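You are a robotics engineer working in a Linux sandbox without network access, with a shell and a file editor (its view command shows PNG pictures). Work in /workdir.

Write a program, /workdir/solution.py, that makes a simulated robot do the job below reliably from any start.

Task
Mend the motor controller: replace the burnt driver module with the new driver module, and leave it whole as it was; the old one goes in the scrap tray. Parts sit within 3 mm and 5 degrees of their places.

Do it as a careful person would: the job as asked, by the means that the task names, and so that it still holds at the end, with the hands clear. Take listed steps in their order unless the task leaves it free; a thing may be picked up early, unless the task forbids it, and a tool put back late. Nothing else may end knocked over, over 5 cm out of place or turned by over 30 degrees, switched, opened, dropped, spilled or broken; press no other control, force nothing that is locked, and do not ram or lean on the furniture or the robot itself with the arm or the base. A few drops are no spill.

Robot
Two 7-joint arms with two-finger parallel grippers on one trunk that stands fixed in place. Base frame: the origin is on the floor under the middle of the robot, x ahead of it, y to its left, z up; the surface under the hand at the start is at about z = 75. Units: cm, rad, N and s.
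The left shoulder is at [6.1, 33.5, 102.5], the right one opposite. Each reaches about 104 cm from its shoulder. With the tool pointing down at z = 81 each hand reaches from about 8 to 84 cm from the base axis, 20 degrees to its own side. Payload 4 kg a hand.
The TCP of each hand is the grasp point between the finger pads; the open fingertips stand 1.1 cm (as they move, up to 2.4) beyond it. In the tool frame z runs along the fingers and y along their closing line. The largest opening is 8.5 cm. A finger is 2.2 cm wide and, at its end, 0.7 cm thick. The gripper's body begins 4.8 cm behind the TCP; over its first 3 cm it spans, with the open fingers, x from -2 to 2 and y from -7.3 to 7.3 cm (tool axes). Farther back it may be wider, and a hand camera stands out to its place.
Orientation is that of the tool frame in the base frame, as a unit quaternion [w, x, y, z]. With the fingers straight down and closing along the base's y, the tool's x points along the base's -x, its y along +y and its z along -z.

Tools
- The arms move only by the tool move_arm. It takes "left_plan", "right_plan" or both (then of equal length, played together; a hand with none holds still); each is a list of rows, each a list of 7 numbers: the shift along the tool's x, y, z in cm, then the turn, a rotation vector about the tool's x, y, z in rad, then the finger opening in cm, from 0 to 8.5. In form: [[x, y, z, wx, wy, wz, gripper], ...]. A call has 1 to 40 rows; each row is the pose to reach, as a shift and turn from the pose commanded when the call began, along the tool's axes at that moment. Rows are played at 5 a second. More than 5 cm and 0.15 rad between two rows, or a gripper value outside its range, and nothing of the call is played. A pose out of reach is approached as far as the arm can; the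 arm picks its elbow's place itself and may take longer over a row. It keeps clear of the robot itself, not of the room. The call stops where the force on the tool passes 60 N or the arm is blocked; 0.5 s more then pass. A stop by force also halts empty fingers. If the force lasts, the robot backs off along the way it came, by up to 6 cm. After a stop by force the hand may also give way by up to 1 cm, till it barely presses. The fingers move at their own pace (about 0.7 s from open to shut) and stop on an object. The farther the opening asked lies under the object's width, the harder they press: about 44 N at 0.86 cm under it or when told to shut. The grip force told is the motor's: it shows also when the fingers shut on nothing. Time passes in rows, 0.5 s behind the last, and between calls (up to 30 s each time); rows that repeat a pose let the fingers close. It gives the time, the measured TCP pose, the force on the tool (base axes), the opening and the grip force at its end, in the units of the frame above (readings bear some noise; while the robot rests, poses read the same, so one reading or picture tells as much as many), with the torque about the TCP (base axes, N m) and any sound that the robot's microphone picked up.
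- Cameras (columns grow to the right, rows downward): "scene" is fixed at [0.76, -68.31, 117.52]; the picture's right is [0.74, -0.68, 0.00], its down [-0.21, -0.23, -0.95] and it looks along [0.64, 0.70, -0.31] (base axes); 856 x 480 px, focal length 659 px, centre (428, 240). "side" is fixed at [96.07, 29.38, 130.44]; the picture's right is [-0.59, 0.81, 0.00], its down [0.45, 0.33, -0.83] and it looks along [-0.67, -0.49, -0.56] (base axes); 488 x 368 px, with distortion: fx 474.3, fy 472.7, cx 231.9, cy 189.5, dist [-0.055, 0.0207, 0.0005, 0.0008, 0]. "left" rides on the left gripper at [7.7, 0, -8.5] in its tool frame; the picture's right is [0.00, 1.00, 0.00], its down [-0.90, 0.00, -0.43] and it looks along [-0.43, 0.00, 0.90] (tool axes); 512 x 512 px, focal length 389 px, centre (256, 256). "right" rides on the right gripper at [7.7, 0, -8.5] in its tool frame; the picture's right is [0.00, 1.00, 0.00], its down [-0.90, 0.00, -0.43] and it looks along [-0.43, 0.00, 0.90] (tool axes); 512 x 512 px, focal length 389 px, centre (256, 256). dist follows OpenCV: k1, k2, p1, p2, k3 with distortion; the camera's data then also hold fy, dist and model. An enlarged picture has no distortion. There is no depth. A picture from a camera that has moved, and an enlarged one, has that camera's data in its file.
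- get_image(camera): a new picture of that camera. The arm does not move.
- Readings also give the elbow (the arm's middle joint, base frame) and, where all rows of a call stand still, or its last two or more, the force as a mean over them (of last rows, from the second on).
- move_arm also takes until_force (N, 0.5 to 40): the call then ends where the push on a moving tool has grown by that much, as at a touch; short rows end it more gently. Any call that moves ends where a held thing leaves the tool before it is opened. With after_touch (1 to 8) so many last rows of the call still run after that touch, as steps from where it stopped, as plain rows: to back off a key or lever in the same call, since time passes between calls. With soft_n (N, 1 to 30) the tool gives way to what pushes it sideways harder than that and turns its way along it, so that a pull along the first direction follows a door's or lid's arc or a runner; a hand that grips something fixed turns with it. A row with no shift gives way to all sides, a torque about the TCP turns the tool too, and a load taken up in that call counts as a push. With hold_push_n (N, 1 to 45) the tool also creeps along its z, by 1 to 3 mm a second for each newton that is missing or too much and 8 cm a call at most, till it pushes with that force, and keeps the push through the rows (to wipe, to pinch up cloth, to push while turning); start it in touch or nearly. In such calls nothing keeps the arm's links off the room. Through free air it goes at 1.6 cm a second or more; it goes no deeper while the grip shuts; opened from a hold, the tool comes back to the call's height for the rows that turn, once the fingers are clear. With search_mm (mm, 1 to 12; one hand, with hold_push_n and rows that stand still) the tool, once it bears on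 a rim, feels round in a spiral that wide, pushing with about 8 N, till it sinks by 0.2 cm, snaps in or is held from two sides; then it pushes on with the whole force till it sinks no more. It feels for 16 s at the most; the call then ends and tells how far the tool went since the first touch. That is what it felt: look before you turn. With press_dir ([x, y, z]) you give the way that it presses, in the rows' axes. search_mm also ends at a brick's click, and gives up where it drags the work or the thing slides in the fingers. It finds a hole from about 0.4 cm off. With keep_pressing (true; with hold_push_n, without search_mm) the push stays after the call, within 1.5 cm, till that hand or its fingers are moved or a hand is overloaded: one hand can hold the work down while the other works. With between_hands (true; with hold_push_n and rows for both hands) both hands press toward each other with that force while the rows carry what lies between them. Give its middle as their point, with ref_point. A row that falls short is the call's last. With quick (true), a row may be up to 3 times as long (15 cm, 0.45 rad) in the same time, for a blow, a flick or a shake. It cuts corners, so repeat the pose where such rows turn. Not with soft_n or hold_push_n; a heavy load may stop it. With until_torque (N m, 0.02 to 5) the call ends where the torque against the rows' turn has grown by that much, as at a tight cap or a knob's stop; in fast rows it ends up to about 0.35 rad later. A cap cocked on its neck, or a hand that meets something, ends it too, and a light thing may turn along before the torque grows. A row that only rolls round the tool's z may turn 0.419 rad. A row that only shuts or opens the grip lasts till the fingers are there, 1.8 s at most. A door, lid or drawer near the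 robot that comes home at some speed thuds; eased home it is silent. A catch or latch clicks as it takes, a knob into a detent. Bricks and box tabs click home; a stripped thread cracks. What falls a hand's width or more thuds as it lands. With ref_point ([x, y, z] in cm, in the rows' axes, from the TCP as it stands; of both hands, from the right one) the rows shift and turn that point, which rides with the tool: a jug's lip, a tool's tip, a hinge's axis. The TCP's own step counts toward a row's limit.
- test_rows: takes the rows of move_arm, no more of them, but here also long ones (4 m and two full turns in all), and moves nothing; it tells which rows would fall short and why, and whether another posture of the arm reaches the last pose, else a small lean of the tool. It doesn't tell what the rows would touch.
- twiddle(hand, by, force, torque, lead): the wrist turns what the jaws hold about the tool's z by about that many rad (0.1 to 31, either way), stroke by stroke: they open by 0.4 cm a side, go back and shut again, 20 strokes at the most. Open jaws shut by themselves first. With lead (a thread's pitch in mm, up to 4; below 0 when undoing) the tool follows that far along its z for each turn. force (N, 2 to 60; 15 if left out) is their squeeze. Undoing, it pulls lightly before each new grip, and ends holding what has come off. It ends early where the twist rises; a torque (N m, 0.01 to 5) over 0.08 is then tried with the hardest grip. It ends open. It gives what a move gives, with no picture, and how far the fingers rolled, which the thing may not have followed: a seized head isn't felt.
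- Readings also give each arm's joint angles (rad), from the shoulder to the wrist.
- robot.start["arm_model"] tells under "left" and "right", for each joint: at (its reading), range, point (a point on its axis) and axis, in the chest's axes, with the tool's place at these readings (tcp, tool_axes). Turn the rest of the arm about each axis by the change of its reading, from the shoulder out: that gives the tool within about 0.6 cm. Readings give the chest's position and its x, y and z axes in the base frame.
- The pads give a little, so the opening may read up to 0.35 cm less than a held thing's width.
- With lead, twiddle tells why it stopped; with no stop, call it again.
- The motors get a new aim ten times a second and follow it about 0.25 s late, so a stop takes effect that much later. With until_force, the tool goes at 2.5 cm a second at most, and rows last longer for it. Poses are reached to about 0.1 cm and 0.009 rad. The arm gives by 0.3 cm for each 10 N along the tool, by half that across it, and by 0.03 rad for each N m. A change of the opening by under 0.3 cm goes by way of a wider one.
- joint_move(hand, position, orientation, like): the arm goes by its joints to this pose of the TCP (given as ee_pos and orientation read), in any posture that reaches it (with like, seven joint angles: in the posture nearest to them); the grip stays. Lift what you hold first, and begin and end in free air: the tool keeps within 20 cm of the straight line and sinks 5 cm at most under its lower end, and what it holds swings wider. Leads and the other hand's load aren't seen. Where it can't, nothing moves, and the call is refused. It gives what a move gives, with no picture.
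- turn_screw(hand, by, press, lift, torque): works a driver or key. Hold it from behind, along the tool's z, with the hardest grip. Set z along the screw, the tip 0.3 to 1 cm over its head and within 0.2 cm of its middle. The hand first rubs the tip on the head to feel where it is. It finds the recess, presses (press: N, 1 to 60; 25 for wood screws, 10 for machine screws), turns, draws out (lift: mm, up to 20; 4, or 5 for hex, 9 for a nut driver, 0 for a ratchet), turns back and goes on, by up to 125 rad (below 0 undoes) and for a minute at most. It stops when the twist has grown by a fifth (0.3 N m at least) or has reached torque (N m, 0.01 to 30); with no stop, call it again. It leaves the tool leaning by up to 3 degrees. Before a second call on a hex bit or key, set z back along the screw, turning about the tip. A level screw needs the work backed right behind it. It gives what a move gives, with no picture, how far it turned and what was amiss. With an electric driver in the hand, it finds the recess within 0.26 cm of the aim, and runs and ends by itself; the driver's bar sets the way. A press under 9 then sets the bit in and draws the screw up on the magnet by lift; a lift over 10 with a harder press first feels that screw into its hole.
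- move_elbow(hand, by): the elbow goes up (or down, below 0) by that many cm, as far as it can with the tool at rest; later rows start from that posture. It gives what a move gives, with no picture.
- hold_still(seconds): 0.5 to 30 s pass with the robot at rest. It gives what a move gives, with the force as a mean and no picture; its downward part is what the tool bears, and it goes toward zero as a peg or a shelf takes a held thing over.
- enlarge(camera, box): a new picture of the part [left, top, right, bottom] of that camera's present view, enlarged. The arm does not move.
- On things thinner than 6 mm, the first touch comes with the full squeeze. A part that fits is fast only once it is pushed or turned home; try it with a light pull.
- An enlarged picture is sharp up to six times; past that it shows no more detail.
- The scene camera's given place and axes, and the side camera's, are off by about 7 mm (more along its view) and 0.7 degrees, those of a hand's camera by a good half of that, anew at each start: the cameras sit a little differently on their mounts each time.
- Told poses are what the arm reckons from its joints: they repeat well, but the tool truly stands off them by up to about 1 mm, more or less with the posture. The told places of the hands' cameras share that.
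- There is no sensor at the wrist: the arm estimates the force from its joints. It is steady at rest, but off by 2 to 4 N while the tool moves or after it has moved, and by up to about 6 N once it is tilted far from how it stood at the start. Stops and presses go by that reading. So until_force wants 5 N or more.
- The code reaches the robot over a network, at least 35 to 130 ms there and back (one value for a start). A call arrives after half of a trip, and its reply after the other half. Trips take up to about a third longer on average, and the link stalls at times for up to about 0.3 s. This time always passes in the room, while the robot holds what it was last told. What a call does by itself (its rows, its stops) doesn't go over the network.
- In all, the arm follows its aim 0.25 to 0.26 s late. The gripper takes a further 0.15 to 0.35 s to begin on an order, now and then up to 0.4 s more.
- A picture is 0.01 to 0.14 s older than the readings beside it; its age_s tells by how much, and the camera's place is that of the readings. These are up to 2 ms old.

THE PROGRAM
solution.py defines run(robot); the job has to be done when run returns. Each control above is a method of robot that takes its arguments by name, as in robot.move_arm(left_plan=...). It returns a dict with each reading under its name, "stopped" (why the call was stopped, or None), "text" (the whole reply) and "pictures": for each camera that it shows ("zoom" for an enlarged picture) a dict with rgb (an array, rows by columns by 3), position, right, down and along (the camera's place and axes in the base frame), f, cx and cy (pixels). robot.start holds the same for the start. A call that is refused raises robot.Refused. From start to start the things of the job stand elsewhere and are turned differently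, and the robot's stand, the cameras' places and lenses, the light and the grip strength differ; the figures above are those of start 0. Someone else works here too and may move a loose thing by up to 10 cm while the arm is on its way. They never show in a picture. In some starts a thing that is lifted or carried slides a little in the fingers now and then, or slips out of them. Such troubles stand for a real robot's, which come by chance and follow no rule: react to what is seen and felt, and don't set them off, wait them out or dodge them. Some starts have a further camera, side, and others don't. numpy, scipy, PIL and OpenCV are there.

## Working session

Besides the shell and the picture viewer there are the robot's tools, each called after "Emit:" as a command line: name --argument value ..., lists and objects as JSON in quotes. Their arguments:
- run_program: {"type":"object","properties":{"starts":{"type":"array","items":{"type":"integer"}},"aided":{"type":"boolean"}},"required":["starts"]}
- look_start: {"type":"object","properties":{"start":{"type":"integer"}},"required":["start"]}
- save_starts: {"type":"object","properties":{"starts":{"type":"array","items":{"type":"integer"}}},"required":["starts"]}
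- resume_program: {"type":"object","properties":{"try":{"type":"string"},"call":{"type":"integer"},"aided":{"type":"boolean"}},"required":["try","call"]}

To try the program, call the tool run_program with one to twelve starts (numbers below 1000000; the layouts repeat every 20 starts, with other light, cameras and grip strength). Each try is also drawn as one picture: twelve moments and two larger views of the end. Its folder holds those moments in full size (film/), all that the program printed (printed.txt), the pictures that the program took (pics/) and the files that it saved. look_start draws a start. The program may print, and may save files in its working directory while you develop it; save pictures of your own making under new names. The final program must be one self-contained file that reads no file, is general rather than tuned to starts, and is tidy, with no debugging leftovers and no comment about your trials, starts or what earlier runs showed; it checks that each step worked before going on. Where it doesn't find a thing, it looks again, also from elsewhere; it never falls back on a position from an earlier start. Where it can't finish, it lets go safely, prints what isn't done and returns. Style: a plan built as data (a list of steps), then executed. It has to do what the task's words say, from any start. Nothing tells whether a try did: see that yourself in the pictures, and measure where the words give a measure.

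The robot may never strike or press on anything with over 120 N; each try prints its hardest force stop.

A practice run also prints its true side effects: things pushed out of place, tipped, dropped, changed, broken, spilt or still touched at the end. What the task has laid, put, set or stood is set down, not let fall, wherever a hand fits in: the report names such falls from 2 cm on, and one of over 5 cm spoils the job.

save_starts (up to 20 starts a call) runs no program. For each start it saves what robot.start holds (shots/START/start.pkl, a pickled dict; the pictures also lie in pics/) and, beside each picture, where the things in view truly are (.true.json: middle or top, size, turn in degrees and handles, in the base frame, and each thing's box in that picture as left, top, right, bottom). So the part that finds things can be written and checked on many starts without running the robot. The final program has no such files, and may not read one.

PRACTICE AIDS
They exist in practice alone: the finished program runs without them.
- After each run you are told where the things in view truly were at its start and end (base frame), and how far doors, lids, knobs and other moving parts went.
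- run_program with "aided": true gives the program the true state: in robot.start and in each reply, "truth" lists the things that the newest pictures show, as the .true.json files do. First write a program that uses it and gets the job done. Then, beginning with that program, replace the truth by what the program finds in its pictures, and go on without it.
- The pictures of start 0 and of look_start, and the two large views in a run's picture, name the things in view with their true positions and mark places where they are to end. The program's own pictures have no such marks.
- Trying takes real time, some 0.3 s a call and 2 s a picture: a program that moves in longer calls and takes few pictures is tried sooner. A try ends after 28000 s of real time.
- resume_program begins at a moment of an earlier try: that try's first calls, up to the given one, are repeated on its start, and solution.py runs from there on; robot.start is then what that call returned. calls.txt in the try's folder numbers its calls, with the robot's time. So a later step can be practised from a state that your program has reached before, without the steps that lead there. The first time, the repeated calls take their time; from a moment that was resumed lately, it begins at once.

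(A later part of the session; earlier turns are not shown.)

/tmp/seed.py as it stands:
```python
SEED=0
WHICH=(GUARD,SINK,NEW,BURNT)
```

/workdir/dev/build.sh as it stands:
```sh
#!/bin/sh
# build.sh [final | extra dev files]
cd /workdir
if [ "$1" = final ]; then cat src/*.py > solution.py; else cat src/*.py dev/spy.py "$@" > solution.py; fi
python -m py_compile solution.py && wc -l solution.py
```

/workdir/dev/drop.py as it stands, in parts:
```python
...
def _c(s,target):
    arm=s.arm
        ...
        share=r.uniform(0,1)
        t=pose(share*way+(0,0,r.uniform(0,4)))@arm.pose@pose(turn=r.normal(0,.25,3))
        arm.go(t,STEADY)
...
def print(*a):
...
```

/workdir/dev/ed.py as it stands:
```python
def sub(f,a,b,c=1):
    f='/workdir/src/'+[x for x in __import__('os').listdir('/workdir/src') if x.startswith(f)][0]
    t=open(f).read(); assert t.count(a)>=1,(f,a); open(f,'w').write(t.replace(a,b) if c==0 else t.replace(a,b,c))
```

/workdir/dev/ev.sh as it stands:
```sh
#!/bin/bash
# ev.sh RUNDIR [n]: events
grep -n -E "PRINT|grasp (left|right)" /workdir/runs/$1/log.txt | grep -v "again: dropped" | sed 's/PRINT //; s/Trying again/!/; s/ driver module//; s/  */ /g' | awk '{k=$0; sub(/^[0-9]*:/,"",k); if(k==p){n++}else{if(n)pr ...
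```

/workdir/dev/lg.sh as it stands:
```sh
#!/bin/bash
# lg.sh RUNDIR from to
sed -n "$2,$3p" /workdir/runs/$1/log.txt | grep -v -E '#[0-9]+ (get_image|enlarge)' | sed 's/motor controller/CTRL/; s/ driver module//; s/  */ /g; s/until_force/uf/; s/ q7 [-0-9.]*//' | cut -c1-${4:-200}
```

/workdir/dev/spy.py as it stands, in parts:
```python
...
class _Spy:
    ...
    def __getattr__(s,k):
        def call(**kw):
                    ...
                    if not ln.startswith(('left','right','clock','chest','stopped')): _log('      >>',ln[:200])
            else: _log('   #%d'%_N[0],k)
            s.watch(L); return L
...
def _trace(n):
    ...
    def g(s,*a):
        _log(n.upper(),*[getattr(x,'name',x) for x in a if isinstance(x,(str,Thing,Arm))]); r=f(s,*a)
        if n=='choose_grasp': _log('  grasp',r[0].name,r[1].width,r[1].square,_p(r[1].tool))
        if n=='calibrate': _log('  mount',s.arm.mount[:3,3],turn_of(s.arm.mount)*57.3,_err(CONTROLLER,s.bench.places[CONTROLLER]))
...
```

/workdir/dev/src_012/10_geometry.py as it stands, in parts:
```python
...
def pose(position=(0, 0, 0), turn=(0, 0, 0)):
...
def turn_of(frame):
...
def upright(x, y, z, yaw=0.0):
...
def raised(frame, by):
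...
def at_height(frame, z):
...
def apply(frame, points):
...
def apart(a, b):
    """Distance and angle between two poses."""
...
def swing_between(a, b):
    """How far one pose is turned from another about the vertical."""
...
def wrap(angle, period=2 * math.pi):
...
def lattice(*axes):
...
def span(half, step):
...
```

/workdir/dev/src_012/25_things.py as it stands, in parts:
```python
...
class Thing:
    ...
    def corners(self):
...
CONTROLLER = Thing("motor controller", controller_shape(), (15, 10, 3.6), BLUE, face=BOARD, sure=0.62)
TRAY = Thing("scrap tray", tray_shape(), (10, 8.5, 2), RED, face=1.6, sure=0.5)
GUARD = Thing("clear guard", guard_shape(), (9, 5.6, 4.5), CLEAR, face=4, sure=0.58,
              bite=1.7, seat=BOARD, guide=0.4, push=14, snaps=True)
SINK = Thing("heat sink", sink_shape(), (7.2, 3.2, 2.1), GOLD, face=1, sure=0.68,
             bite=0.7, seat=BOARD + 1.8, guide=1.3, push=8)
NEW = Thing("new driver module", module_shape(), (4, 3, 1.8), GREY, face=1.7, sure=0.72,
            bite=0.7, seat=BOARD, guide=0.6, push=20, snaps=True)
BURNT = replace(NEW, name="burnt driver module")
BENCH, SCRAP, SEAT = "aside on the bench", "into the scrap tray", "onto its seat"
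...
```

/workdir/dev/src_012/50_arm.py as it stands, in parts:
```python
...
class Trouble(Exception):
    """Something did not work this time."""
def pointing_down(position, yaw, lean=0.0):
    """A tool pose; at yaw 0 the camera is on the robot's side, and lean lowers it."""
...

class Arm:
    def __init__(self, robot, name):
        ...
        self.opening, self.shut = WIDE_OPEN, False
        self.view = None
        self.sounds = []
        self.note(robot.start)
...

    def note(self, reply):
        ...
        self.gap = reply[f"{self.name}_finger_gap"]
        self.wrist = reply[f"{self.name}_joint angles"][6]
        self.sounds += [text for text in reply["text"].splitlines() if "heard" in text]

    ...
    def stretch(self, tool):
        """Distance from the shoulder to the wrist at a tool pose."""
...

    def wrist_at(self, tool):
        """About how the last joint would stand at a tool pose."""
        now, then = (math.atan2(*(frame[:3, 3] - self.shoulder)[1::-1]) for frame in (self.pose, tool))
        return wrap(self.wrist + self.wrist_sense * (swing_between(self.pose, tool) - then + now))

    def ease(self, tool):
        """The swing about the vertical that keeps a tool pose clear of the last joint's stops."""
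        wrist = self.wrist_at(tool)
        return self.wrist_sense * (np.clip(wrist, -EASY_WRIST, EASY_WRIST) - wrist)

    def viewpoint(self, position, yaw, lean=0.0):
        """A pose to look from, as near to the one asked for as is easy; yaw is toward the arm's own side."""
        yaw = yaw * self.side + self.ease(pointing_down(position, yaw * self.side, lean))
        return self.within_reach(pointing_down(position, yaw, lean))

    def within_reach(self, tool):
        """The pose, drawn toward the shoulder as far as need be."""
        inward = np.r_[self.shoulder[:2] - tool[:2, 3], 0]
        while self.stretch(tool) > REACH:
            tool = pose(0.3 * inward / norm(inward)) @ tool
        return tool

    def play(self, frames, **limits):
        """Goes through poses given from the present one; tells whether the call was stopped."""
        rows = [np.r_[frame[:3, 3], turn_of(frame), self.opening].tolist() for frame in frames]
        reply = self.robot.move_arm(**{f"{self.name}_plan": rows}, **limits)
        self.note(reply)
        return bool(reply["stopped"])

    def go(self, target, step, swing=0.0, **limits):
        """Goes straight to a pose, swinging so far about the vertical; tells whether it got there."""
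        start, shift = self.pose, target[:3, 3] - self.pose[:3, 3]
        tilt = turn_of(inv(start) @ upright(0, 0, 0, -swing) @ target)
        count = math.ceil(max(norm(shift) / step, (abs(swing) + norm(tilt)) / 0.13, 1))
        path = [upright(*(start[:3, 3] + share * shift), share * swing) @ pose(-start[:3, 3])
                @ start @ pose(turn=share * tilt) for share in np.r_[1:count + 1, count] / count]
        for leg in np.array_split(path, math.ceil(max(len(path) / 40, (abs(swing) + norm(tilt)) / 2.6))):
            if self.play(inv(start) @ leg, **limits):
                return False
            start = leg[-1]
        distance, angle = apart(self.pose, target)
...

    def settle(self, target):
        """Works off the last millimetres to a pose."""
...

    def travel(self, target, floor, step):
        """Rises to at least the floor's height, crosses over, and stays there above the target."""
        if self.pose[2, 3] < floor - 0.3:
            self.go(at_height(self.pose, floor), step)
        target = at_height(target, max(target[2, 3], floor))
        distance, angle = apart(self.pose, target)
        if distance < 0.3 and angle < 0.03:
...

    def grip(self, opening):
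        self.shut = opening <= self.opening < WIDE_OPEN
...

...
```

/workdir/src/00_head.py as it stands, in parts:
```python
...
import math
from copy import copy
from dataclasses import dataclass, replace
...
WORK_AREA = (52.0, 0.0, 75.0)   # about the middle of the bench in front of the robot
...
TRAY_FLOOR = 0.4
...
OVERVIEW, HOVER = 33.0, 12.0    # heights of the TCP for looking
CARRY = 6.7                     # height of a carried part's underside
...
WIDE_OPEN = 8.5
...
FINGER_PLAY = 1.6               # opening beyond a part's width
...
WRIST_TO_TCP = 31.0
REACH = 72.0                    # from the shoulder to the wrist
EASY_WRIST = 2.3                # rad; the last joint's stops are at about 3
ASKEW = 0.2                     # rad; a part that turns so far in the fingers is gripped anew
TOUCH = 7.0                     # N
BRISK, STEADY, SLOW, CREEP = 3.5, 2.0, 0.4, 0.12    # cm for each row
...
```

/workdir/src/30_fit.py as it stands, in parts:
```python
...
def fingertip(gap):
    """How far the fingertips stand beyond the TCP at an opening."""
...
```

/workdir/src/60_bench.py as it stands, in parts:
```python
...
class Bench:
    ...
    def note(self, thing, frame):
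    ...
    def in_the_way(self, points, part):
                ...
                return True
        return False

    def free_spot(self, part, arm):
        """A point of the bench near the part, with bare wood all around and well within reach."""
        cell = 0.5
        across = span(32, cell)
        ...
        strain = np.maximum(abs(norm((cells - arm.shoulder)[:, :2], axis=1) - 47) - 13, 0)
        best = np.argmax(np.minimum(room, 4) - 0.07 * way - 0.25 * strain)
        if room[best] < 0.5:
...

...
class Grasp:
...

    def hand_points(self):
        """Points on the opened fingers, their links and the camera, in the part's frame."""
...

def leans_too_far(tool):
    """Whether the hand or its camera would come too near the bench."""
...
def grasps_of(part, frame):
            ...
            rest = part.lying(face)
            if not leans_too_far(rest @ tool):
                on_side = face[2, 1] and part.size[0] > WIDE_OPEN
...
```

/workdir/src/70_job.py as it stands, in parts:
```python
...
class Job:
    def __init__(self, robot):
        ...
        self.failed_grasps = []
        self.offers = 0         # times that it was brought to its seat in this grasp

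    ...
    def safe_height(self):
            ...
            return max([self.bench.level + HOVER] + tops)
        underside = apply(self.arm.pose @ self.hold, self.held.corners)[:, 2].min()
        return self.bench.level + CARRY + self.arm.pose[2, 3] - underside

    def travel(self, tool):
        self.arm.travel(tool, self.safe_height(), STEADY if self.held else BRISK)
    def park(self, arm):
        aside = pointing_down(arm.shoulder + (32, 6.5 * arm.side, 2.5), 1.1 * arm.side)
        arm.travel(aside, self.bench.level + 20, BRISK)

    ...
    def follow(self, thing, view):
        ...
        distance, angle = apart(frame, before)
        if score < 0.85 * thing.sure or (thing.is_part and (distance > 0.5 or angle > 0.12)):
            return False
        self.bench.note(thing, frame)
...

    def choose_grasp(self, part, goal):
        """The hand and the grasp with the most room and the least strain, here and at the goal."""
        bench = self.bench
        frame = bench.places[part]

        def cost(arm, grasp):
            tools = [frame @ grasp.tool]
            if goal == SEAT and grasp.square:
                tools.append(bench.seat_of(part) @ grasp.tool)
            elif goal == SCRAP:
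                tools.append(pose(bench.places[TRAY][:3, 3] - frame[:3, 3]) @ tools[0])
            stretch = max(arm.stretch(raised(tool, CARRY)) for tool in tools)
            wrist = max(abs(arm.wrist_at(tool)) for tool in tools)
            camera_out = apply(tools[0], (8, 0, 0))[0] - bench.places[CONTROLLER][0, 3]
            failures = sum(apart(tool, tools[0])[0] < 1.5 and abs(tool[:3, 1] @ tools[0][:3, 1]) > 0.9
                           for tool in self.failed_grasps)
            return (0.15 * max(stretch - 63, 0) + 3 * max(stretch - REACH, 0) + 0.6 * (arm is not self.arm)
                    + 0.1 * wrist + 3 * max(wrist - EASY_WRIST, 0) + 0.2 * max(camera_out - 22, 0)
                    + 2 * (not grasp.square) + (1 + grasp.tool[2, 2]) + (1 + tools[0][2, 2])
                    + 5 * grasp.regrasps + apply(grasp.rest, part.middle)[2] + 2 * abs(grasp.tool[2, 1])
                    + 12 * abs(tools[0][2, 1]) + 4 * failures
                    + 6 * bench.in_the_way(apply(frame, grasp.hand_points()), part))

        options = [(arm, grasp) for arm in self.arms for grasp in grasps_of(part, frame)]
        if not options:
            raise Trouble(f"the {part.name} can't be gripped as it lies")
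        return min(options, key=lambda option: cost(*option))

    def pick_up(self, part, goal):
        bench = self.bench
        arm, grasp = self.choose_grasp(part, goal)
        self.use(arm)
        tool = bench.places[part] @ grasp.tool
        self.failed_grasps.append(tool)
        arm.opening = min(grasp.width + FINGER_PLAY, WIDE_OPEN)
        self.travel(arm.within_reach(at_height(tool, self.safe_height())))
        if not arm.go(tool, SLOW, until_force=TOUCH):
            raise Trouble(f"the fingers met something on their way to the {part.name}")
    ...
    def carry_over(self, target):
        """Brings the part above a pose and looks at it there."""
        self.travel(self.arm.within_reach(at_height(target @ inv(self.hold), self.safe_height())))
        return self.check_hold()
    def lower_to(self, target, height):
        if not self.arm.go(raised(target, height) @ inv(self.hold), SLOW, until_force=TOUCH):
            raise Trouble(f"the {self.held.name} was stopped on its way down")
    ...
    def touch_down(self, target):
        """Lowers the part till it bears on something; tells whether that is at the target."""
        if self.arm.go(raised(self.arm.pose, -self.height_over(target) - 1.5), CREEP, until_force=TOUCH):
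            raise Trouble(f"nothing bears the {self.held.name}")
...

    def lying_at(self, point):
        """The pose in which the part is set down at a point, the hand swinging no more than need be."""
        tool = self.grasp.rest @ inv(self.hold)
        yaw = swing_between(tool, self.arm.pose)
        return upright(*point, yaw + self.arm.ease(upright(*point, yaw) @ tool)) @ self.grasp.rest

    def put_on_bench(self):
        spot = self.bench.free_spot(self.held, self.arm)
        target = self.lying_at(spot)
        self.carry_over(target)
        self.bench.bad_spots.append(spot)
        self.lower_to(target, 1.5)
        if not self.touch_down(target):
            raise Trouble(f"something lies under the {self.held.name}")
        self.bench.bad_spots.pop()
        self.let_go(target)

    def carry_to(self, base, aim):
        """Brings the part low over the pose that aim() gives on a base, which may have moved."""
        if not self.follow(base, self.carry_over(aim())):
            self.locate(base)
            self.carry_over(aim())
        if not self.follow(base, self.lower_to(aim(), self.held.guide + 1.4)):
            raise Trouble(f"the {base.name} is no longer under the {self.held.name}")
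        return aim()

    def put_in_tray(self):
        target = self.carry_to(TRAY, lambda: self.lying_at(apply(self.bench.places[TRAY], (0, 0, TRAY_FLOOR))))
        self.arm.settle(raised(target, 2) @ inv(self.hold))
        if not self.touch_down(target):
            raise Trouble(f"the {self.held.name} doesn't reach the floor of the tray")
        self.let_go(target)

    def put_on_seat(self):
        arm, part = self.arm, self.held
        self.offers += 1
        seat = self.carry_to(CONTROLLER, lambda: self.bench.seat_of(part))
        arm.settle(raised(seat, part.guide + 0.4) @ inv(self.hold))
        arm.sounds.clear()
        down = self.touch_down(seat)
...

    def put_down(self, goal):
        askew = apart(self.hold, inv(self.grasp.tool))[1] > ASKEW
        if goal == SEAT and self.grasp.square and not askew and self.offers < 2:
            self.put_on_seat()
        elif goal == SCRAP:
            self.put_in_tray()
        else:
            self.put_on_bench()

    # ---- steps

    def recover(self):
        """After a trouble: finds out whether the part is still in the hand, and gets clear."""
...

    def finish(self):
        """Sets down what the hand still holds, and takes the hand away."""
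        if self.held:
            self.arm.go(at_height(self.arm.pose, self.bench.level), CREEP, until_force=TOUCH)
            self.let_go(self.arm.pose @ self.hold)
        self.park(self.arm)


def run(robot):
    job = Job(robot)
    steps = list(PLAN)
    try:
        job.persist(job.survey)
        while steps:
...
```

```bash
cd /workdir && dev/lg.sh 013_start18 220 230 170; echo; dev/lg.sh 013_start18 313 395 150 | grep -v -E '^ #|stands' ; dev/lg.sh 013_start18 373 374 150
```

```text
 * heat sink [54.6, -13.0, 83.3] -89.0 1
 fit_held heat sink v128 score 1.00 [54.43 -12.93 82.29 y-90.0 t0.7] moved 0.12 0.013 err [-0.17 0.08 0.14] y-1.0 (t1)
 #129 r 16 [-5.01 0.16 2.96 0.01 0. 0.01 3.2 ] {'uf': 7.0} -> [52.97, -13.15, 79.31] F [-1.7, 0.4, 5.2] gap 4.2 t 301.0 
 * heat sink [54.7, -13.1, 77.5] -89.0 1
 fit_held heat sink v130 score 1.00 [54.53 -13.07 76.57 y-89.9 t1.0] moved 0.00 0.001 err [-0.16 0.04 0.12] y-0.9 (t1)
 #131 r 27 [-2.66 0.02 1.59 0. -0. 0. 3.2 ] {'uf': 7.0} -> [52.99, -13.2, 79.16] F [-1.2, -0.3, 3.9] gap 4.2 t 303.1 stopped in row 6 (right hand): the force on the tool 
 fit_held heat sink v132 score 1.00 [54.51 -13.12 76.42 y-90.0 t1.7] moved 0.00 0.000 err [-0.16 0.09 0.07] y-0.0 (t1)
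PRINT Trying again: something lies under the heat sink.

ADVANCE burnt into the scrap tray
 fit_flat burnt ['v178', 'v179'] score 0.50 [47.47 17.89 75.01 y-90.3 t0.0] moved 1.39 0.060 err [-10.83 7.89 -0.59] y-5.3 (t90)
 fit_tumbled burnt ['v178', 'v179'] score 0.65 [49.38 19.04 78.58 y-0.7 t30.9] moved 4.08 1.629 err [-9.09 8.61 2.86] y84.3 (t90)
 fit_tumbled burnt ['v178', 'v179', 'v181', 'v182'] score 0.47 [45.48 17.72 74.72 y1.4 t13.9] moved 2.50 1.541 err [-12.64 7.6 -0.91] y86.4 (t90)
 cand burnt v184 [('[61.63 13.35 75.01 y27.2 t0.0]', 1.16), ('[46.83 14.44 75.02 y179.8 t0.0]', 0.88), ('[58.73 9.84 75.01 y92.8 t0.0]', 0.84)]
 fit_flat burnt ['v186', 'v187'] score 0.93 [61.68 13.39 74.99 y27.7 t0.1] moved 0.07 0.010 err [ 3.38 3.39 -0.61] y-67.3 (t90)
 fit_tumbled burnt ['v186', 'v187'] score 0.95 [61.68 13.47 74.85 y27.5 t0.6] moved 0.21 0.013 err [ 3.38 3.46 -0.75] y-67.5 (t90)
 fit_tumbled burnt ['v186', 'v187', 'v189', 'v190'] score 0.91 [61.68 13.41 74.96 y27.8 t0.2] moved 0.10 0.012 err [ 3.38 3.41 -0.64] y-67.2 (t90)
 fit_flat burnt ['v192', 'v193'] score 0.49 [47.75 14.37 75.01 y179.7 t0.0] moved 0.93 0.002 err [-10.55 4.37 -0.59] y84.7 (t90)
 fit_tumbled burnt ['v192', 'v193'] score 0.58 [46.31 14.22 77.49 y15.2 t39.2] moved 2.53 2.961 err [-11.43 4.17 1.68] y-79.8 (t90)
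 fit_tumbled burnt ['v192', 'v193', 'v195', 'v196'] score 0.68 [45.02 14.56 74.34 y10.3 t27.0] moved 1.93 2.960 err [-12.88 4.65 -1.36] y-84.7 (t90)
 cand burnt v198 [('[61.66 13.35 75.01 y28.0 t0.0]', 1.43), ('[58.76 10.16 75.01 y94.0 t0.0]', 0.78), ('[47.24 8.18 75.01 y0.2 t0.0]', 0.74)]
 fit_flat burnt ['v200', 'v201'] score 0.94 [61.67 13.39 74.99 y27.8 t0.1] moved 0.05 0.005 err [ 3.37 3.39 -0.61] y-67.2 (t90)
 fit_tumbled burnt ['v200', 'v201'] score 0.96 [61.67 13.48 74.83 y27.5 t0.7] moved 0.22 0.016 err [ 3.37 3.47 -0.77] y-67.5 (t90)
 fit_tumbled burnt ['v200', 'v201', 'v203', 'v204'] score 0.92 [61.67 13.44 74.92 y27.8 t0.4] moved 0.13 0.009 err [ 3.37 3.43 -0.68] y-67.2 (t90)
 fit_flat burnt ['v206', 'v207'] score 0.39 [58.84 9.90 75.01 y96.7 t0.0] moved 0.27 0.048 err [ 0.54 -0.1 -0.59] y1.7 (t90)
 fit_tumbled burnt ['v206', 'v207'] score 0.83 [56.82 9.74 76.76 y94.8 t88.8] moved 2.64 1.549 err [-0.59 -0.19 0.28] y-0.2 (t90)
 fit_tumbled burnt ['v206', 'v207', 'v209', 'v210'] score 0.82 [59.18 10.10 76.50 y95.3 t90.6] moved 1.55 1.581 err [-0.01 0.02 -0.01] y0.3 (t90)
CHOOSE_GRASP burnt into the scrap tray
 grasp left 4.0 False [0.00 1.03 3.18 y90.0 t150.0]
PRINT Trying again: the fingers met something on their way to the burnt.
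RECOVER
ADVANCE burnt into the scrap tray
 fit_flat burnt ['v217', 'v218'] score 0.34 [58.98 9.21 76.50 y-91.4 t0.0] moved 0.91 0.117 err [ 0.68 -0.79 0.9 ] y-6.4 (t90)
 fit_tumbled burnt ['v217', 'v218'] score 0.86 [59.16 10.11 76.49 y95.0 t90.2] moved 0.02 3.141 err [-0.03 0.03 -0.01] y0.0 (t90)
 fit_tumbled burnt ['v217', 'v218', 'v221', 'v222'] score 0.88 [59.18 10.08 76.56 y95.2 t90.2] moved 0.07 3.140 err [-0.02 0. 0.06] y0.2 (t90)
CHOOSE_GRASP burnt into the scrap tray
 grasp left 4.0 False [0.00 1.03 3.18 y90.0 t150.0]
 #212 l 14 [-0.37 1.2 -0.25 0.87 0.43 -0.82 5.6 ] -> [56.06, 9.86, 87.1] F [-2.1, 0.2, -5.4] gap 5.59 t 465.1 
 #213 l 26 [-8.39 0.03 4.69 0.01 0. 0. 5.6 ] {'uf': 7.0} -> [56.02, 9.93, 77.92] F [-3.1, 1.8, -2.4] gap 5.59 t 471.0 stopped in row 26 (left hand): t
```

```bash
cd /workdir && python - <<'E'
exec(open('dev/ed.py').read())
def between(f,a,b,new):
    import os
    f='/workdir/src/'+[x for x in os.listdir('/workdir/src') if x.startswith(f)][0]
    t=open(f).read(); i=t.index(a); j=t.index(b,i) if b else len(t); open(f,'w').write(t[:i]+new+t[j:])
open('dev/ed.py','a').write('''def between(f,a,b,new):
    import os
    f='/workdir/src/'+[x for x in os.listdir('/workdir/src') if x.startswith(f)][0]
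    t=open(f).read(); i=t.index(a); j=t.index(b,i) if b else len(t); open(f,'w').write(t[:i]+new+t[j:])
''')
sub('00','from copy import','from contextlib import suppress\nfrom copy import')
sub('00','REACH = 72.0                    # from the shoulder to the wrist','FOLDED, REACH = 28.0, 72.0      # least and most from the shoulder to the wrist')
sub('50','''class Arm:''','''def steadied(tool):
    """A tool pose without its lean, if that is a large one."""
    if tool[2, 2] < -0.9:
        return tool
    return pointing_down(tool[:3, 3], swing_between(pointing_down((0, 0, 0), 0), tool))


def glide(start, target, swing, step, turn):
    """Poses on the straight way to a target, at most a step and a turn apart; the last comes twice."""
    shift = target[:3, 3] - start[:3, 3]
    tilt = turn_of(inv(start) @ upright(0, 0, 0, -swing) @ target)
    count = math.ceil(max(norm(shift) / step, (abs(swing) + norm(tilt)) / turn, 1))
    return [upright(*(start[:3, 3] + share * shift), share * swing) @ pose(-start[:3, 3])
            @ start @ pose(turn=share * tilt) for share in np.r_[1:count + 1, count] / count]


class Arm:''')
sub('50','''        self.view = None
''','''        self.view = self.wrist = self.wrist_pose = None
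''')
sub('50','''        self.wrist = reply[f"{self.name}_joint angles"][6]
''','''        if self.wrist is None or steadied(self.pose) is self.pose:
            self.wrist, self.wrist_pose = reply[f"{self.name}_joint angles"][6], self.pose
''')
between('50','    def wrist_at','    def settle','''    def wrist_at(self, tool):
        """About how the last joint would stand at a tool pose."""
        was, then = (math.atan2(*(frame[:3, 3] - self.shoulder)[1::-1]) for frame in (self.wrist_pose, tool))
        return wrap(self.wrist + self.wrist_sense * (swing_between(self.wrist_pose, tool) - then + was))

    def strain(self, tool):
        """How near the arm comes to its limits at a tool pose and above it."""
        stretches = [self.stretch(tool), self.stretch(raised(tool, CARRY))]
        wrist = abs(self.wrist_at(tool))
        spare = min(REACH - max(stretches), min(stretches) - FOLDED)
        return 0.15 * max(9 - spare, 0) + 3 * max(-spare, 0) + 0.1 * wrist + 3 * max(wrist - EASY_WRIST, 0)

    def viewpoint(self, position, yaw, lean=0.0):
        """A pose to look from, turned toward the arm's own side by as much of the yaw as is easy."""
        wrist = self.wrist_at(pointing_down(position, yaw * self.side, lean))
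        ease = self.wrist_sense * (np.clip(wrist, -EASY_WRIST, EASY_WRIST) - wrist)
        return pointing_down(position, yaw * self.side + ease, lean)

    def within_reach(self, tool):
        """The pose, shifted toward the shoulder or away from it as far as need be."""
        outward = (apply(tool, (0, 0, -WRIST_TO_TCP)) - self.shoulder) * (1, 1, 0)
        for shift in sorted(span(40, 0.3), key=abs):
            shifted = pose(shift * outward / norm(outward)) @ tool
            if FOLDED < self.stretch(shifted) < REACH:
                return shifted
        return tool

    def route(self, target, floor):
        """Legs that rise to at least the floor's height and cross over, with little lean, to above a target."""
        start, end = (at_height(tool, max(tool[2, 3], floor)) for tool in (self.pose, target))
        stops = [self.pose, start, steadied(start), self.within_reach(steadied(end)), self.within_reach(end)]
        swing = self.wrist_sense * (self.wrist_at(stops[3]) - self.wrist_at(stops[2]))
        swing += wrap(swing_between(stops[2], stops[3]) - swing)
        return [leg for leg in zip(stops, stops[1:], (0, 0, swing, 0))
                if np.greater(apart(*leg[:2]), (0.3, 0.03)).any()]

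    def plan(self, frames):
        rows = [np.r_[frame[:3, 3], turn_of(frame), self.opening].tolist() for frame in frames]
        return {f"{self.name}_plan": rows}

    def reaches(self, target, floor):
        """Asks the robot whether the arm can follow the route and then go down to the target."""
        path = [frame for leg in self.route(target, floor) for frame in glide(*leg, 8, 0.5)[:-1]]
        return "fall short" not in self.robot.test_rows(**self.plan(inv(self.pose) @ (path + [target])))["text"]

    def play(self, frames, **limits):
        """Goes through poses given from the present one; tells whether the call was stopped."""
        reply = self.robot.move_arm(**self.plan(frames), **limits)
        self.note(reply)
        return bool(reply["stopped"])

    def go(self, target, step, swing=0.0, **limits):
        """Goes straight to a pose, swinging so far about the vertical; tells whether it got there."""
        start = self.pose
        path = glide(start, target, swing, step, 0.13)
        for leg in np.array_split(path, math.ceil(len(path) / (20 if abs(swing) > 1 else 40))):
            if self.play(inv(start) @ leg, **limits):
                return False
            start = leg[-1]
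        distance, angle = apart(self.pose, target)
        return distance < 0.7 and angle < 0.06

''')
between('50','    def travel','    def grip','''    def travel(self, target, floor, step):
        for _, stop, swing in self.route(target, floor):
            if not self.go(stop, step, swing):
                raise Trouble(f"the {self.name} hand was stopped on its way")

''')
between('60','    def free_spot','        cell = 0.5','''    def crowding(self, points, part):
        """How badly a hand would be placed: in a known thing, or far back among the tools."""
        beyond = points[:, 0].max() - self.places[CONTROLLER][0, 3]
        return 6 * self.in_the_way(points, part) + 0.2 * max(beyond - 24, 0)

    def could_lie(self, part, frame):
        """Whether a part at a pose would be neither in the bench nor in another thing."""
        sunk = apply(frame, part.corners)[:, 2].min() < self.level - 0.9
        return not sunk and (part is GUARD or not self.in_the_way(apply(frame, [part.middle]), part))

    def free_spot(self, part, arm):
        """A point of the bench near the part: with bare wood around, well within reach and far from the edge."""
''')
sub('60','''        best = np.argmax(np.minimum(room, 4) - 0.07 * way - 0.25 * strain)''','''        toward_edge = np.maximum(WORK_AREA[0] - 4 - cells[:, 0], 0)
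        best = np.argmax(np.minimum(room, 4) + 2 * np.minimum(room, 2) - 0.07 * way - 0.25 * strain - 0.15 * toward_edge)''')
between('60','    def hand_points','def leans_too_far','''    def hand_at(self, frame):
        """Points that fill the opened hand when the part is at a pose."""
        return apply(frame @ self.tool, hand_points(self.width))


def hand_points(width):
    """Points in the fingers, the gripper's body and the camera, with the fingers opened for a width."""
    finger = lattice(span(1.2, 0.4), np.arange(0.2, 5, 0.4), np.arange(0, 6.1, 0.4))
    finger = finger[finger[:, 1] < FINGER_PLAY / 2 + np.interp(finger[:, 2], (0, 2, 4, 6), (1.1, 1.5, 2.2, 4))]
    finger = finger * (1, 1, -1) + (0, width / 2, fingertip(width))
    return np.r_[finger, finger * (1, -1, 1),
                 lattice((-2.2, 2.2), span(7.5, 1.5), (-4.8, -6.5)),
                 lattice((-5, 5), span(6, 1.5), np.arange(-20, -7, 1.5)),
                 lattice((6, 8, 10), (-2, 0, 2), [-6.5])]


''')
sub('60','''            if not leans_too_far(rest @ tool):''','''            topples = part is SINK and face[2, 0]
            if not topples and not leans_too_far(rest @ tool):''')
between('70','        underside = apply','    def travel','''        corners = apply(self.hold, self.held.corners)
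        may_turn = not self.grasp.square or self.arm.pose[2, 2] > -0.99
        return self.bench.level + CARRY + max(norm(corners, axis=1) if may_turn else corners[:, 2])

''')
sub('70','''            return False
        if thing in (SINK, NEW, BURNT) and''','''            return False
        if thing.is_part and not self.bench.could_lie(thing, frame):
            return False
        if thing in (SINK, NEW, BURNT) and''')
sub('70','''        if score < 0.85 * thing.sure or (thing.is_part and (distance > 0.5 or angle > 0.12)):
            return False''','''        in_place = distance < 0.5 and angle < 0.12
        if score < (0.72 if in_place else 0.85) * thing.sure or (thing.is_part and not in_place):
            return False''')
between('70','    def choose_grasp','        if not arm.go(tool, SLOW','''    def choose_grasp(self, part, goal):
        """Takes on the hand and the grasp with the most room and the least strain, here and at the goal."""
        bench = self.bench
        frame = bench.places[part]

        def cost(option):
            arm, grasp = option
            tool = there = frame @ grasp.tool
            if goal == SEAT and grasp.square:
                there = bench.seat_of(part) @ grasp.tool
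            elif goal == SCRAP:
                there = steadied(pose(bench.places[TRAY][:3, 3] - frame[:3, 3]) @ tool)
            lean = 2 + tool[2, 2] + (grasp.rest @ grasp.tool)[2, 2]
            roll = 12 * abs(tool[2, 1]) + 2 * abs(grasp.tool[2, 1])
            work_left = 2 * (not grasp.square) + (0.2 if goal == SCRAP else 5) * grasp.regrasps
            failures = sum(apart(tool, failed)[0] < 1.5 and abs(tool[:3, 1] @ failed[:3, 1]) > 0.9
                           for failed in self.failed_grasps)
            return (max(arm.strain(tool), arm.strain(there)) + 0.6 * (arm is not self.arm)
                    + bench.crowding(grasp.hand_at(frame), part) + apply(grasp.rest, part.middle)[2]
                    + lean + roll + work_left + 4 * failures)

        for arm, grasp in sorted(product(self.arms, grasps_of(part, frame)), key=cost)[:16]:
            self.use(arm)
            if arm.reaches(frame @ grasp.tool, self.safe_height()):
                return grasp
        raise Trouble(f"the {part.name} can't be gripped as it lies")

    def pick_up(self, part, goal):
        grasp = self.choose_grasp(part, goal)
        arm, bench = self.arm, self.bench
        tool = bench.places[part] @ grasp.tool
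        self.failed_grasps.append(tool)
        arm.opening = min(grasp.width + FINGER_PLAY, WIDE_OPEN)
        self.travel(tool)
''')
sub('70','if not arm.go(tool, SLOW, until_force=TOUCH):','if not arm.feel_to(tool, SLOW):')
sub('70','self.travel(self.arm.within_reach(at_height(target @ inv(self.hold), self.safe_height())))','self.travel(target @ inv(self.hold))')
sub('70','self.arm.go(raised(target, height) @ inv(self.hold), SLOW, until_force=TOUCH)','self.arm.feel_to(raised(target, height) @ inv(self.hold), SLOW)')
sub('70','self.arm.go(raised(self.arm.pose, -self.height_over(target) - 1.5), CREEP, until_force=TOUCH)','self.arm.feel_to(raised(self.arm.pose, -self.height_over(target) - 1.5), CREEP)')
sub('50','''    def settle''','''    def feel_to(self, target, step):
        """Goes to a pose unless it touches something; the force reads less truly when the hand leans."""
        return self.go(target, step, until_force=TOUCH * (2 + target[2, 2]))

    def settle''')
between('70','    def lying_at','        self.arm.settle(raised(target, 2)','''    def lying_at(self, point):
        """The pose to set the part down in at a point, with room for the hand and little swing or strain."""
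        arm, grasp, tool = self.arm, self.grasp, inv(self.hold)

        def cost(frame):
            swing = wrap(swing_between(arm.pose, frame @ tool))
            return arm.strain(frame @ tool) + 0.3 * abs(swing) + self.bench.crowding(grasp.hand_at(frame), self.held)

        yaws = swing_between(grasp.rest @ tool, arm.pose) + span(3, 0.25)
        for frame in sorted((upright(*point, yaw) @ grasp.rest for yaw in yaws), key=cost)[:16]:
            if arm.reaches(frame @ tool, self.safe_height()):
                return frame
        raise Trouble(f"the place for the {self.held.name} is out of reach")

    def put_on_bench(self):
        spot = self.bench.free_spot(self.held, self.arm)
        self.bench.bad_spots.append(spot)
        target = self.lying_at(spot)
        self.carry_over(target)
        self.lower_to(target, 1.5)
        if not self.touch_down(target):
            raise Trouble(f"something lies under the {self.held.name}")
        self.bench.bad_spots.pop()
        self.let_go(target)

    def carry_to(self, base, target):
        """Brings the part low over a pose on a base, which may have moved; gives that pose as it now is."""
        places = self.bench.places
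        spot = inv(places[base]) @ target
        if not self.follow(base, self.carry_over(target)):
            self.locate(base)
            self.carry_over(places[base] @ spot)
        if not self.follow(base, self.lower_to(places[base] @ spot, self.held.guide + 1.4)):
            raise Trouble(f"the {base.name} is no longer under the {self.held.name}")
        return places[base] @ spot

    def put_in_tray(self):
        target = self.carry_to(TRAY, self.lying_at(apply(self.bench.places[TRAY], (0, 0, TRAY_FLOOR))))
''')
sub('70','''        self.offers += 1
        seat = self.carry_to(CONTROLLER, lambda: self.bench.seat_of(part))''','''        seat = self.carry_to(CONTROLLER, self.bench.seat_of(part))''')
between('70','    def put_down','    # ---- steps','''    def put_down(self, goal):
        """Puts the part at its goal or, if it needs another grasp for that, on the bench."""
        self.offers += 1
        askew = apart(self.hold, inv(self.grasp.tool))[1] > ASKEW
        if goal == SEAT and self.offers <= 2 and self.grasp.square and not askew:
            self.put_on_seat()
        elif goal == SCRAP and self.offers <= 3:
            self.put_in_tray()
        else:
            self.put_on_bench()

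''')
sub('70','# times that it was brought to its seat in this grasp','# attempts to put it down from this grasp')
between('70','    def finish','def run','''    def finish(self):
        """Sets down what the hand still holds, on a free spot if it can, and takes the hand away."""
        with suppress(Trouble, self.robot.Refused):
            if self.held:
                self.put_on_bench()
        with suppress(Trouble, self.robot.Refused):
            if self.held:
                self.arm.feel_to(at_height(self.arm.pose, self.bench.level), CREEP)
                self.let_go(self.arm.pose @ self.hold)
            self.park(self.arm)


''')
sub('70','''        arm.travel(aside, self.bench.level + 20, BRISK)''','''        arm.travel(steadied(arm.pose), self.bench.level + HOVER, BRISK)
        arm.travel(aside, self.bench.level + 20, BRISK)''')
E
sed -i "s/if n=='choose_grasp': _log('  grasp',r\[0\].name,r\[1\].width,r\[1\].square,_p(r\[1\].tool))/if n=='choose_grasp': _log('  grasp',s.arm.name,r.width,r.square,'regrasps',r.regrasps,'leans %.0f %.0f'%tuple(np.degrees(np.arcsin((f@r.tool)[2,0])) for f in (s.bench.places[a[0]],r.rest)))/; s/else: _log('   #%d'%_N\[0\],k)/else: _log('   #%d'%_N[0],k,L['text'][:130] if k=='test_rows' else '')/" dev/spy.py
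sed -i 's/(0,0,r.uniform(0,4))/(0,0,0)/' dev/drop.py
cat > /tmp/t.py <<'E'
def run(robot):
    for rows in ([1.5,3,-1.78],[1.5,3,4.5],[1.5,3,1.5,0,-1.78]):
        _bi.print(robot.test_rows(right_plan=[[0,0,0,0,0,a,8] for a in rows])['text'][:90])
    j=Job(robot); a=j.arm
    for yaw in (0,1.57,3.1,-1.57): _bi.print(a.reaches(pointing_down((50,-20,79),yaw,1.05),87))
E
dev/build.sh /tmp/t.py
```

```text
1481 solution.py
```

Emit:
run_program --starts '[15]' --aided true

```text
start 15: the program ran to its end; ended at 1 s after 7 calls; force stops 0; side effects: none; picture: runs/016_start15/film.png
truly, at the start (base frame, cm): heat sink middle [61.5, -6.5, 79.7], turned -90.0 degrees; new driver module middle [70.6, -9.5, 75.9], turned -164.0 degrees; clear guard middle [61.5, -6.5, 79.1], turned -90.0 degrees; burnt driver module middle [61.5, -6.5, 77.8], turned -90.0 degrees; scrap top [57.0, 8.2, 75.4], turned -75.0 degrees; module pad middle [62.0, -20.0, 75.3], turned -90.0 degrees; motor controller middle [61.5, -6.5, 77.5], turned -90.0 degrees; scrap tray middle [57.0, 8.2, 76.0], turned -75.0 degrees; solder wire dispenser middle [73.6, -47.7, 75.8], turned 2.0 degrees; controller board middle [82.0, -35.0, 75.8], turned -83.0 degrees; cross screwdriver middle [84.0, -16.5, 76.5], turned -175.0 degrees; sensor board middle [82.0, -48.0, 75.6], turned -96.0 degrees
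truly, at the end (base frame, cm): heat sink middle [61.5, -6.5, 79.7], turned -90.0 degrees; new driver module middle [70.6, -9.5, 75.9], turned -164.0 degrees; clear guard middle [61.5, -6.5, 79.1], turned -90.0 degrees; burnt driver module middle [61.5, -6.5, 77.8], turned -90.0 degrees; scrap top [57.0, 8.2, 75.4], turned -75.0 degrees; module pad middle [62.0, -20.0, 75.3], turned -90.0 degrees; motor controller middle [61.5, -6.5, 77.5], turned -90.0 degrees; scrap tray middle [57.0, 8.2, 76.0], turned -75.0 degrees; solder wire dispenser middle [73.6, -47.7, 75.8], turned 2.0 degrees; controller board middle [82.0, -35.0, 75.8], turned -83.0 degrees; cross screwdriver middle [84.0, -16.5, 76.5], turned -175.0 degrees; sensor board middle [82.0, -48.0, 75.6], turned -96.0 degrees
right hand would fall short: row 3 (row 3: joint 6, 7 at its end (1 is at the shoulder); s
every row is in reach
right hand would fall short: row 5 (row 5: joint 6, 7 at its end (1 is at the shoulder); s
False
False
False
True
```

```bash
cd /workdir && python - <<'E'
exec(open('dev/ed.py').read())
between('50','    def plan','    def reaches','''    def plan(self, frames):
        """Rows for poses given from the present one; a turn goes on past a half turn without a jump."""
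        rows, turn = [], np.zeros(3)
        for frame in frames:
            short = turn_of(frame)
            long = short * (1 - 2 * math.pi / (norm(short) + 1e-9))
            turn = long if norm(long - turn) < norm(short - turn) and norm(turn) > 2 else short
            rows.append(np.r_[frame[:3, 3], turn, self.opening].tolist())
        return {f"{self.name}_plan": rows}

''')
E
dev/build.sh /tmp/seed.py dev/drop.py
```

```text
1516 solution.py
```

Emit:
run_program --starts '[5,11,12,17]' --aided true

```text
start 5: the program ran to its end; ended at 870 s after 453 calls; force stops 0; side effects: none; picture: runs/017_start5/film.png
truly, at the start (base frame, cm): heat sink middle [51.5, -1.5, 79.7], turned -90.0 degrees; new driver module middle [40.6, -9.8, 75.9], turned -106.0 degrees; clear guard middle [51.5, -1.5, 79.1], turned -90.0 degrees; burnt driver module middle [51.5, -1.5, 77.8], turned -90.0 degrees; scrap top [46.3, 14.3, 75.4], turned -115.0 degrees; module pad middle [52.0, -15.0, 75.3], turned -90.0 degrees; scrap tray middle [46.3, 14.3, 76.0], turned -115.0 degrees; magnifying glass middle [72.0, 20.0, 75.9], turned -160.0 degrees; motor controller middle [51.5, -1.5, 77.5], turned -90.0 degrees; controller board middle [72.0, -30.0, 75.8], turned -83.0 degrees; solder wire dispenser middle [63.5, -42.8, 75.8], turned 2.0 degrees; cross screwdriver middle [74.0, -11.5, 76.5], turned -175.0 degrees; debug plug middle [66.0, 47.0, 76.2], turned -90.0 degrees; sensor board middle [72.0, -43.0, 75.6], turned -96.0 degrees; antistatic brush middle [82.2, -19.0, 75.6], turned -172.0 degrees; knurled nut middle [72.0, 47.0, 75.7], turned -90.0 degrees
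truly, at the end (base frame, cm): heat sink middle [51.4, -1.5, 79.7], turned 90.0 degrees; new driver module middle [51.5, -1.5, 77.8], turned -90.0 degrees; clear guard middle [51.5, -1.5, 79.1], turned -90.0 degrees; burnt driver module middle [45.1, 16.5, 76.6], turned 134.0 degrees; scrap top [46.2, 14.0, 75.4], turned -111.0 degrees; solder wire dispenser middle [63.5, -42.8, 75.8], turned 2.0 degrees; scrap tray middle [46.2, 14.0, 76.0], turned -111.0 degrees; module pad middle [52.0, -15.0, 75.3], turned -90.0 degrees
truly, parts that move: extractor rotor turns from 0 (shut) to 360 (open) degrees: 0 at the start, 0 to 0 on the way, 0 at the end; fume extractor switch turns from -12 (shut) to 12 (open) degrees: -12 at the start, -12 to -12 on the way, -12 at the end

start 11: the program ran to its end; ended at 944 s after 478 calls; force stops 0; side effects: none; picture: runs/017_start11/film.png
truly, at the start (base frame, cm): heat sink middle [46.5, -6.5, 79.7], turned -90.0 degrees; new driver module middle [58.1, -9.1, 75.9], turned -82.0 degrees; clear guard middle [46.5, -6.5, 79.1], turned -90.0 degrees; burnt driver module middle [46.5, -6.5, 77.8], turned -90.0 degrees; scrap top [44.9, 12.2, 75.4], turned -98.0 degrees; module pad middle [47.0, -20.0, 75.3], turned -90.0 degrees; scrap tray middle [44.9, 12.2, 76.0], turned -98.0 degrees; motor controller middle [46.5, -6.5, 77.5], turned -90.0 degrees; controller board middle [67.0, -35.0, 75.8], turned -83.0 degrees; cross screwdriver middle [69.0, -16.5, 76.5], turned -175.0 degrees; magnifying glass middle [67.0, 15.0, 75.9], turned -160.0 degrees; solder wire dispenser middle [58.5, -47.8, 75.8], turned 2.0 degrees; antistatic brush middle [77.2, -24.0, 75.6], turned -172.0 degrees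; sensor board middle [67.0, -48.0, 75.6], turned -96.0 degrees
truly, at the end (base frame, cm): heat sink middle [46.3, -6.6, 79.7], turned -90.0 degrees; new driver module middle [46.3, -6.6, 77.8], turned -89.0 degrees; clear guard middle [46.3, -6.6, 79.1], turned -90.0 degrees; burnt driver module middle [45.1, 12.1, 76.3], turned -83.0 degrees; scrap top [44.9, 12.2, 75.4], turned -98.0 degrees; black needle probe middle [60.9, 48.6, 78.3], turned -90.0 degrees; yellow needle probe middle [60.9, 52.2, 78.3], turned -90.0 degrees; debug plug middle [61.0, 42.0, 76.2], turned -90.0 degrees; module pad middle [47.0, -20.0, 75.3], turned -90.0 degrees; solder wire dispenser middle [58.5, -47.8, 75.8], turned 2.0 degrees; red needle probe middle [60.9, 55.8, 78.3], turned -90.0 degrees; green needle probe middle [65.1, 48.6, 78.3], turned -90.0 degrees; yellow needle probe middle [65.1, 52.2, 78.3], turned -90.0 degrees; white needle probe middle [60.9, 59.4, 78.3], turned -90.0 degrees; probe holder middle [63.0, 54.0, 76.9], turned -90.0 degrees; red needle probe middle [65.1, 55.8, 78.3], turned -90.0 degrees
truly, parts that move: fume extractor switch turns from -12 (shut) to 12 (open) degrees: -12 at the start, -12 to -12 on the way, -12 at the end; extractor rotor turns from 0 (shut) to 360 (open) degrees: 0 at the start, 0 to 0 on the way, 0 at the end

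start 12: the program ran to its end; ended at 1075 s after 526 calls; force stops 0; side effects: none; picture: runs/017_start12/film.png
truly, at the start (base frame, cm): heat sink middle [46.5, -6.5, 79.7], turned -90.0 degrees; new driver module middle [58.6, -8.5, 75.9], turned -175.0 degrees; clear guard middle [46.5, -6.5, 79.1], turned -90.0 degrees; burnt driver module middle [46.5, -6.5, 77.8], turned -90.0 degrees; scrap top [47.1, 8.7, 75.4], turned -107.0 degrees; module pad middle [47.0, -20.0, 75.3], turned -90.0 degrees; scrap tray middle [47.1, 8.7, 76.0], turned -107.0 degrees; motor controller middle [46.5, -6.5, 77.5], turned -90.0 degrees; controller board middle [67.0, -35.0, 75.8], turned -83.0 degrees; solder wire dispenser middle [58.5, -47.8, 75.8], turned 2.0 degrees; magnifying glass middle [67.0, 15.0, 75.9], turned -160.0 degrees; cross screwdriver middle [69.0, -16.5, 76.5], turned -175.0 degrees; sensor board middle [67.0, -48.0, 75.6], turned -96.0 degrees; antistatic brush middle [77.2, -24.0, 75.6], turned -172.0 degrees
truly, at the end (base frame, cm): heat sink middle [46.5, -6.6, 79.7], turned -90.0 degrees; new driver module middle [46.5, -6.6, 77.8], turned -89.0 degrees; clear guard middle [46.5, -6.6, 79.1], turned -90.0 degrees; burnt driver module middle [47.0, 8.9, 76.3], turned -62.0 degrees; scrap top [47.1, 8.7, 75.4], turned -107.0 degrees; debug plug middle [61.0, 42.0, 76.2], turned -90.0 degrees; module pad middle [47.1, -20.1, 75.3], turned -88.0 degrees; solder wire dispenser middle [58.5, -47.8, 75.8], turned 2.0 degrees; knurled nut middle [67.0, 42.0, 75.7], turned -90.0 degrees; controller board middle [67.0, -35.0, 75.8], turned -83.0 degrees; sensor board middle [67.0, -48.0, 75.6], turned -96.0 degrees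; scrap tray middle [47.1, 8.7, 76.0], turned -107.0 degrees
truly, parts that move: extractor rotor turns from 0 (shut) to 360 (open) degrees: 0 at the start, 0 to 0 on the way, 0 at the end; fume extractor switch turns from -12 (shut) to 12 (open) degrees: -12 at the start, -12 to -12 on the way, -12 at the end

start 17: the program ran to its end; ended at 1264 s after 592 calls; force stops 0; side effects: none; picture: runs/017_start17/film.png
truly, at the start (base frame, cm): heat sink middle [46.5, -6.5, 79.7], turned -90.0 degrees; new driver module middle [65.8, -3.6, 75.9], turned 67.0 degrees; clear guard middle [46.5, -6.5, 79.1], turned -90.0 degrees; burnt driver module middle [46.5, -6.5, 77.8], turned -90.0 degrees; scrap top [38.6, 9.1, 75.4], turned -68.0 degrees; module pad middle [47.0, -20.0, 75.3], turned -90.0 degrees; scrap tray middle [38.6, 9.1, 76.0], turned -68.0 degrees; motor controller middle [46.5, -6.5, 77.5], turned -90.0 degrees; controller board middle [67.0, -35.0, 75.8], turned -83.0 degrees; cross screwdriver middle [69.0, -16.5, 76.5], turned -175.0 degrees; magnifying glass middle [67.0, 15.0, 75.9], turned -160.0 degrees; solder wire dispenser middle [58.5, -47.8, 75.8], turned 2.0 degrees; antistatic brush middle [77.2, -24.0, 75.6], turned -172.0 degrees; sensor board middle [67.0, -48.0, 75.6], turned -96.0 degrees; debug plug middle [61.0, 42.0, 76.2], turned -90.0 degrees
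truly, at the end (base frame, cm): heat sink middle [46.1, -6.6, 79.7], turned 90.0 degrees; new driver module middle [46.1, -6.5, 77.8], turned -90.0 degrees; clear guard middle [46.1, -6.5, 79.1], turned -90.0 degrees; burnt driver module middle [36.7, 8.7, 76.3], turned -46.0 degrees; scrap top [38.6, 9.1, 75.4], turned -69.0 degrees; black needle probe middle [60.9, 48.6, 78.3], turned -90.0 degrees; yellow needle probe middle [60.9, 52.2, 78.3], turned -90.0 degrees; debug plug middle [61.0, 42.0, 76.2], turned -90.0 degrees; module pad middle [47.0, -20.0, 75.3], turned -90.0 degrees; solder wire dispenser middle [58.5, -47.8, 75.8], turned 2.0 degrees; probe holder middle [63.0, 54.0, 76.9], turned -90.0 degrees; knurled nut middle [67.0, 42.0, 75.7], turned -90.0 degrees; scrap tray middle [38.6, 9.1, 76.0], turned -69.0 degrees; controller board middle [68.3, -39.1, 75.8], turned -82.0 degrees; sensor board middle [67.0, -48.0, 75.6], turned -96.0 degrees; motor controller middle [46.1, -6.5, 77.5], turned -90.0 degrees
truly, parts that move: extractor rotor turns from 0 (shut) to 360 (open) degrees: 0 at the start, 0 to 0 on the way, 0 at the end
```

```bash
cd /workdir; for s in 5 11 12 17; do echo == $s; dev/ev.sh 017_start$s 90 | grep -E '!|DROP' | sed 's/ hand .*//'; done; grep -n -B4 -A1 '\* controller board' runs/017_start17/log.txt | sed 's/  */ /g' | cut -c1-170 | head -20
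```

```text
== 5
54:DROP clear guard share 0.46 [58.0, -15.7, 77.2] 0
92:DROP heat sink share 0.22 [43.2, -12.7, 76.1] 178
218:!: the heat sink didn't come up.
297:DROP burnt share 0.54 [45.3, 16.4, 76.6] 32
363:DROP new share 0.36 [43.8, -3.4, 75.9] 0
500:DROP heat sink share 0.40 [54.3, 8.8, 76.0] 0
618:DROP clear guard share 0.81 [52.1, -1.5, 79.3] 5
638:!: the clear guard is no longer between the fingers.
654:!: the clear guard is no longer between the fingers.
== 11
51:DROP clear guard share 0.99 [55.2, -31.0, 77.2] 0
99:DROP heat sink share 0.91 [59.9, 1.3, 76.0] 0
149:DROP burnt share 0.42 [53.2, 3.6, 75.9] 0
255:DROP new share 0.19 [53.4, -16.1, 75.9] 180
493:DROP heat sink share 0.86 [38.2, -5.1, 76.6] 90
633:DROP clear guard share 0.91 [46.1, -6.6, 79.3] 4
== 12
54:DROP clear guard share 0.42 [53.1, -17.1, 78.3] 29
88:!: the clear guard is no longer between the fingers.
224:DROP heat sink share 0.62 [57.3, -0.5, 76.6] 90
263:!: the heat sink is no longer between the fingers.
361:DROP burnt share 0.04 [46.7, -6.6, 78.3] 0
498:DROP new share 0.71 [49.3, -7.0, 78.8] 88
679:DROP heat sink share 0.40 [56.6, -16.3, 76.0] 0
774:DROP clear guard share 0.36 [28.8, -23.6, 77.2] 180
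== 17
53:DROP clear guard share 0.03 [46.5, -6.5, 79.2] 0
208:DROP heat sink share 0.37 [59.0, -11.1, 76.0] 180
421:DROP burnt share 0.98 [36.7, 8.7, 76.3] 180
490:DROP new share 0.55 [65.0, -3.7, 75.9] 180
608:!: the new is no longer between the fingers.
788:DROP heat sink share 0.23 [58.8, -17.9, 76.5] 18
915:DROP clear guard share 0.98 [46.4, -6.4, 79.5] 5
949:!: the fingers met something on their way to the clear guard.
329- * heat sink [62.4, -24.1, 86.2] 175.0 90
330- #199 r 3 [0. 0. 0. 0. 0. 0. 8.5] -> [62.29, -25.15, 86.9] F [-3.0, 1.2, 3.7] gap 8.49 q7 1.676 t 443.0 
331- >> heard: thud
332- * heat sink [64.4, -37.3, 76.8] -66.0 90
333: * controller board [68.3, -39.1, 75.8] -82.0 0
334-ADVANCE heat sink aside on the bench
```

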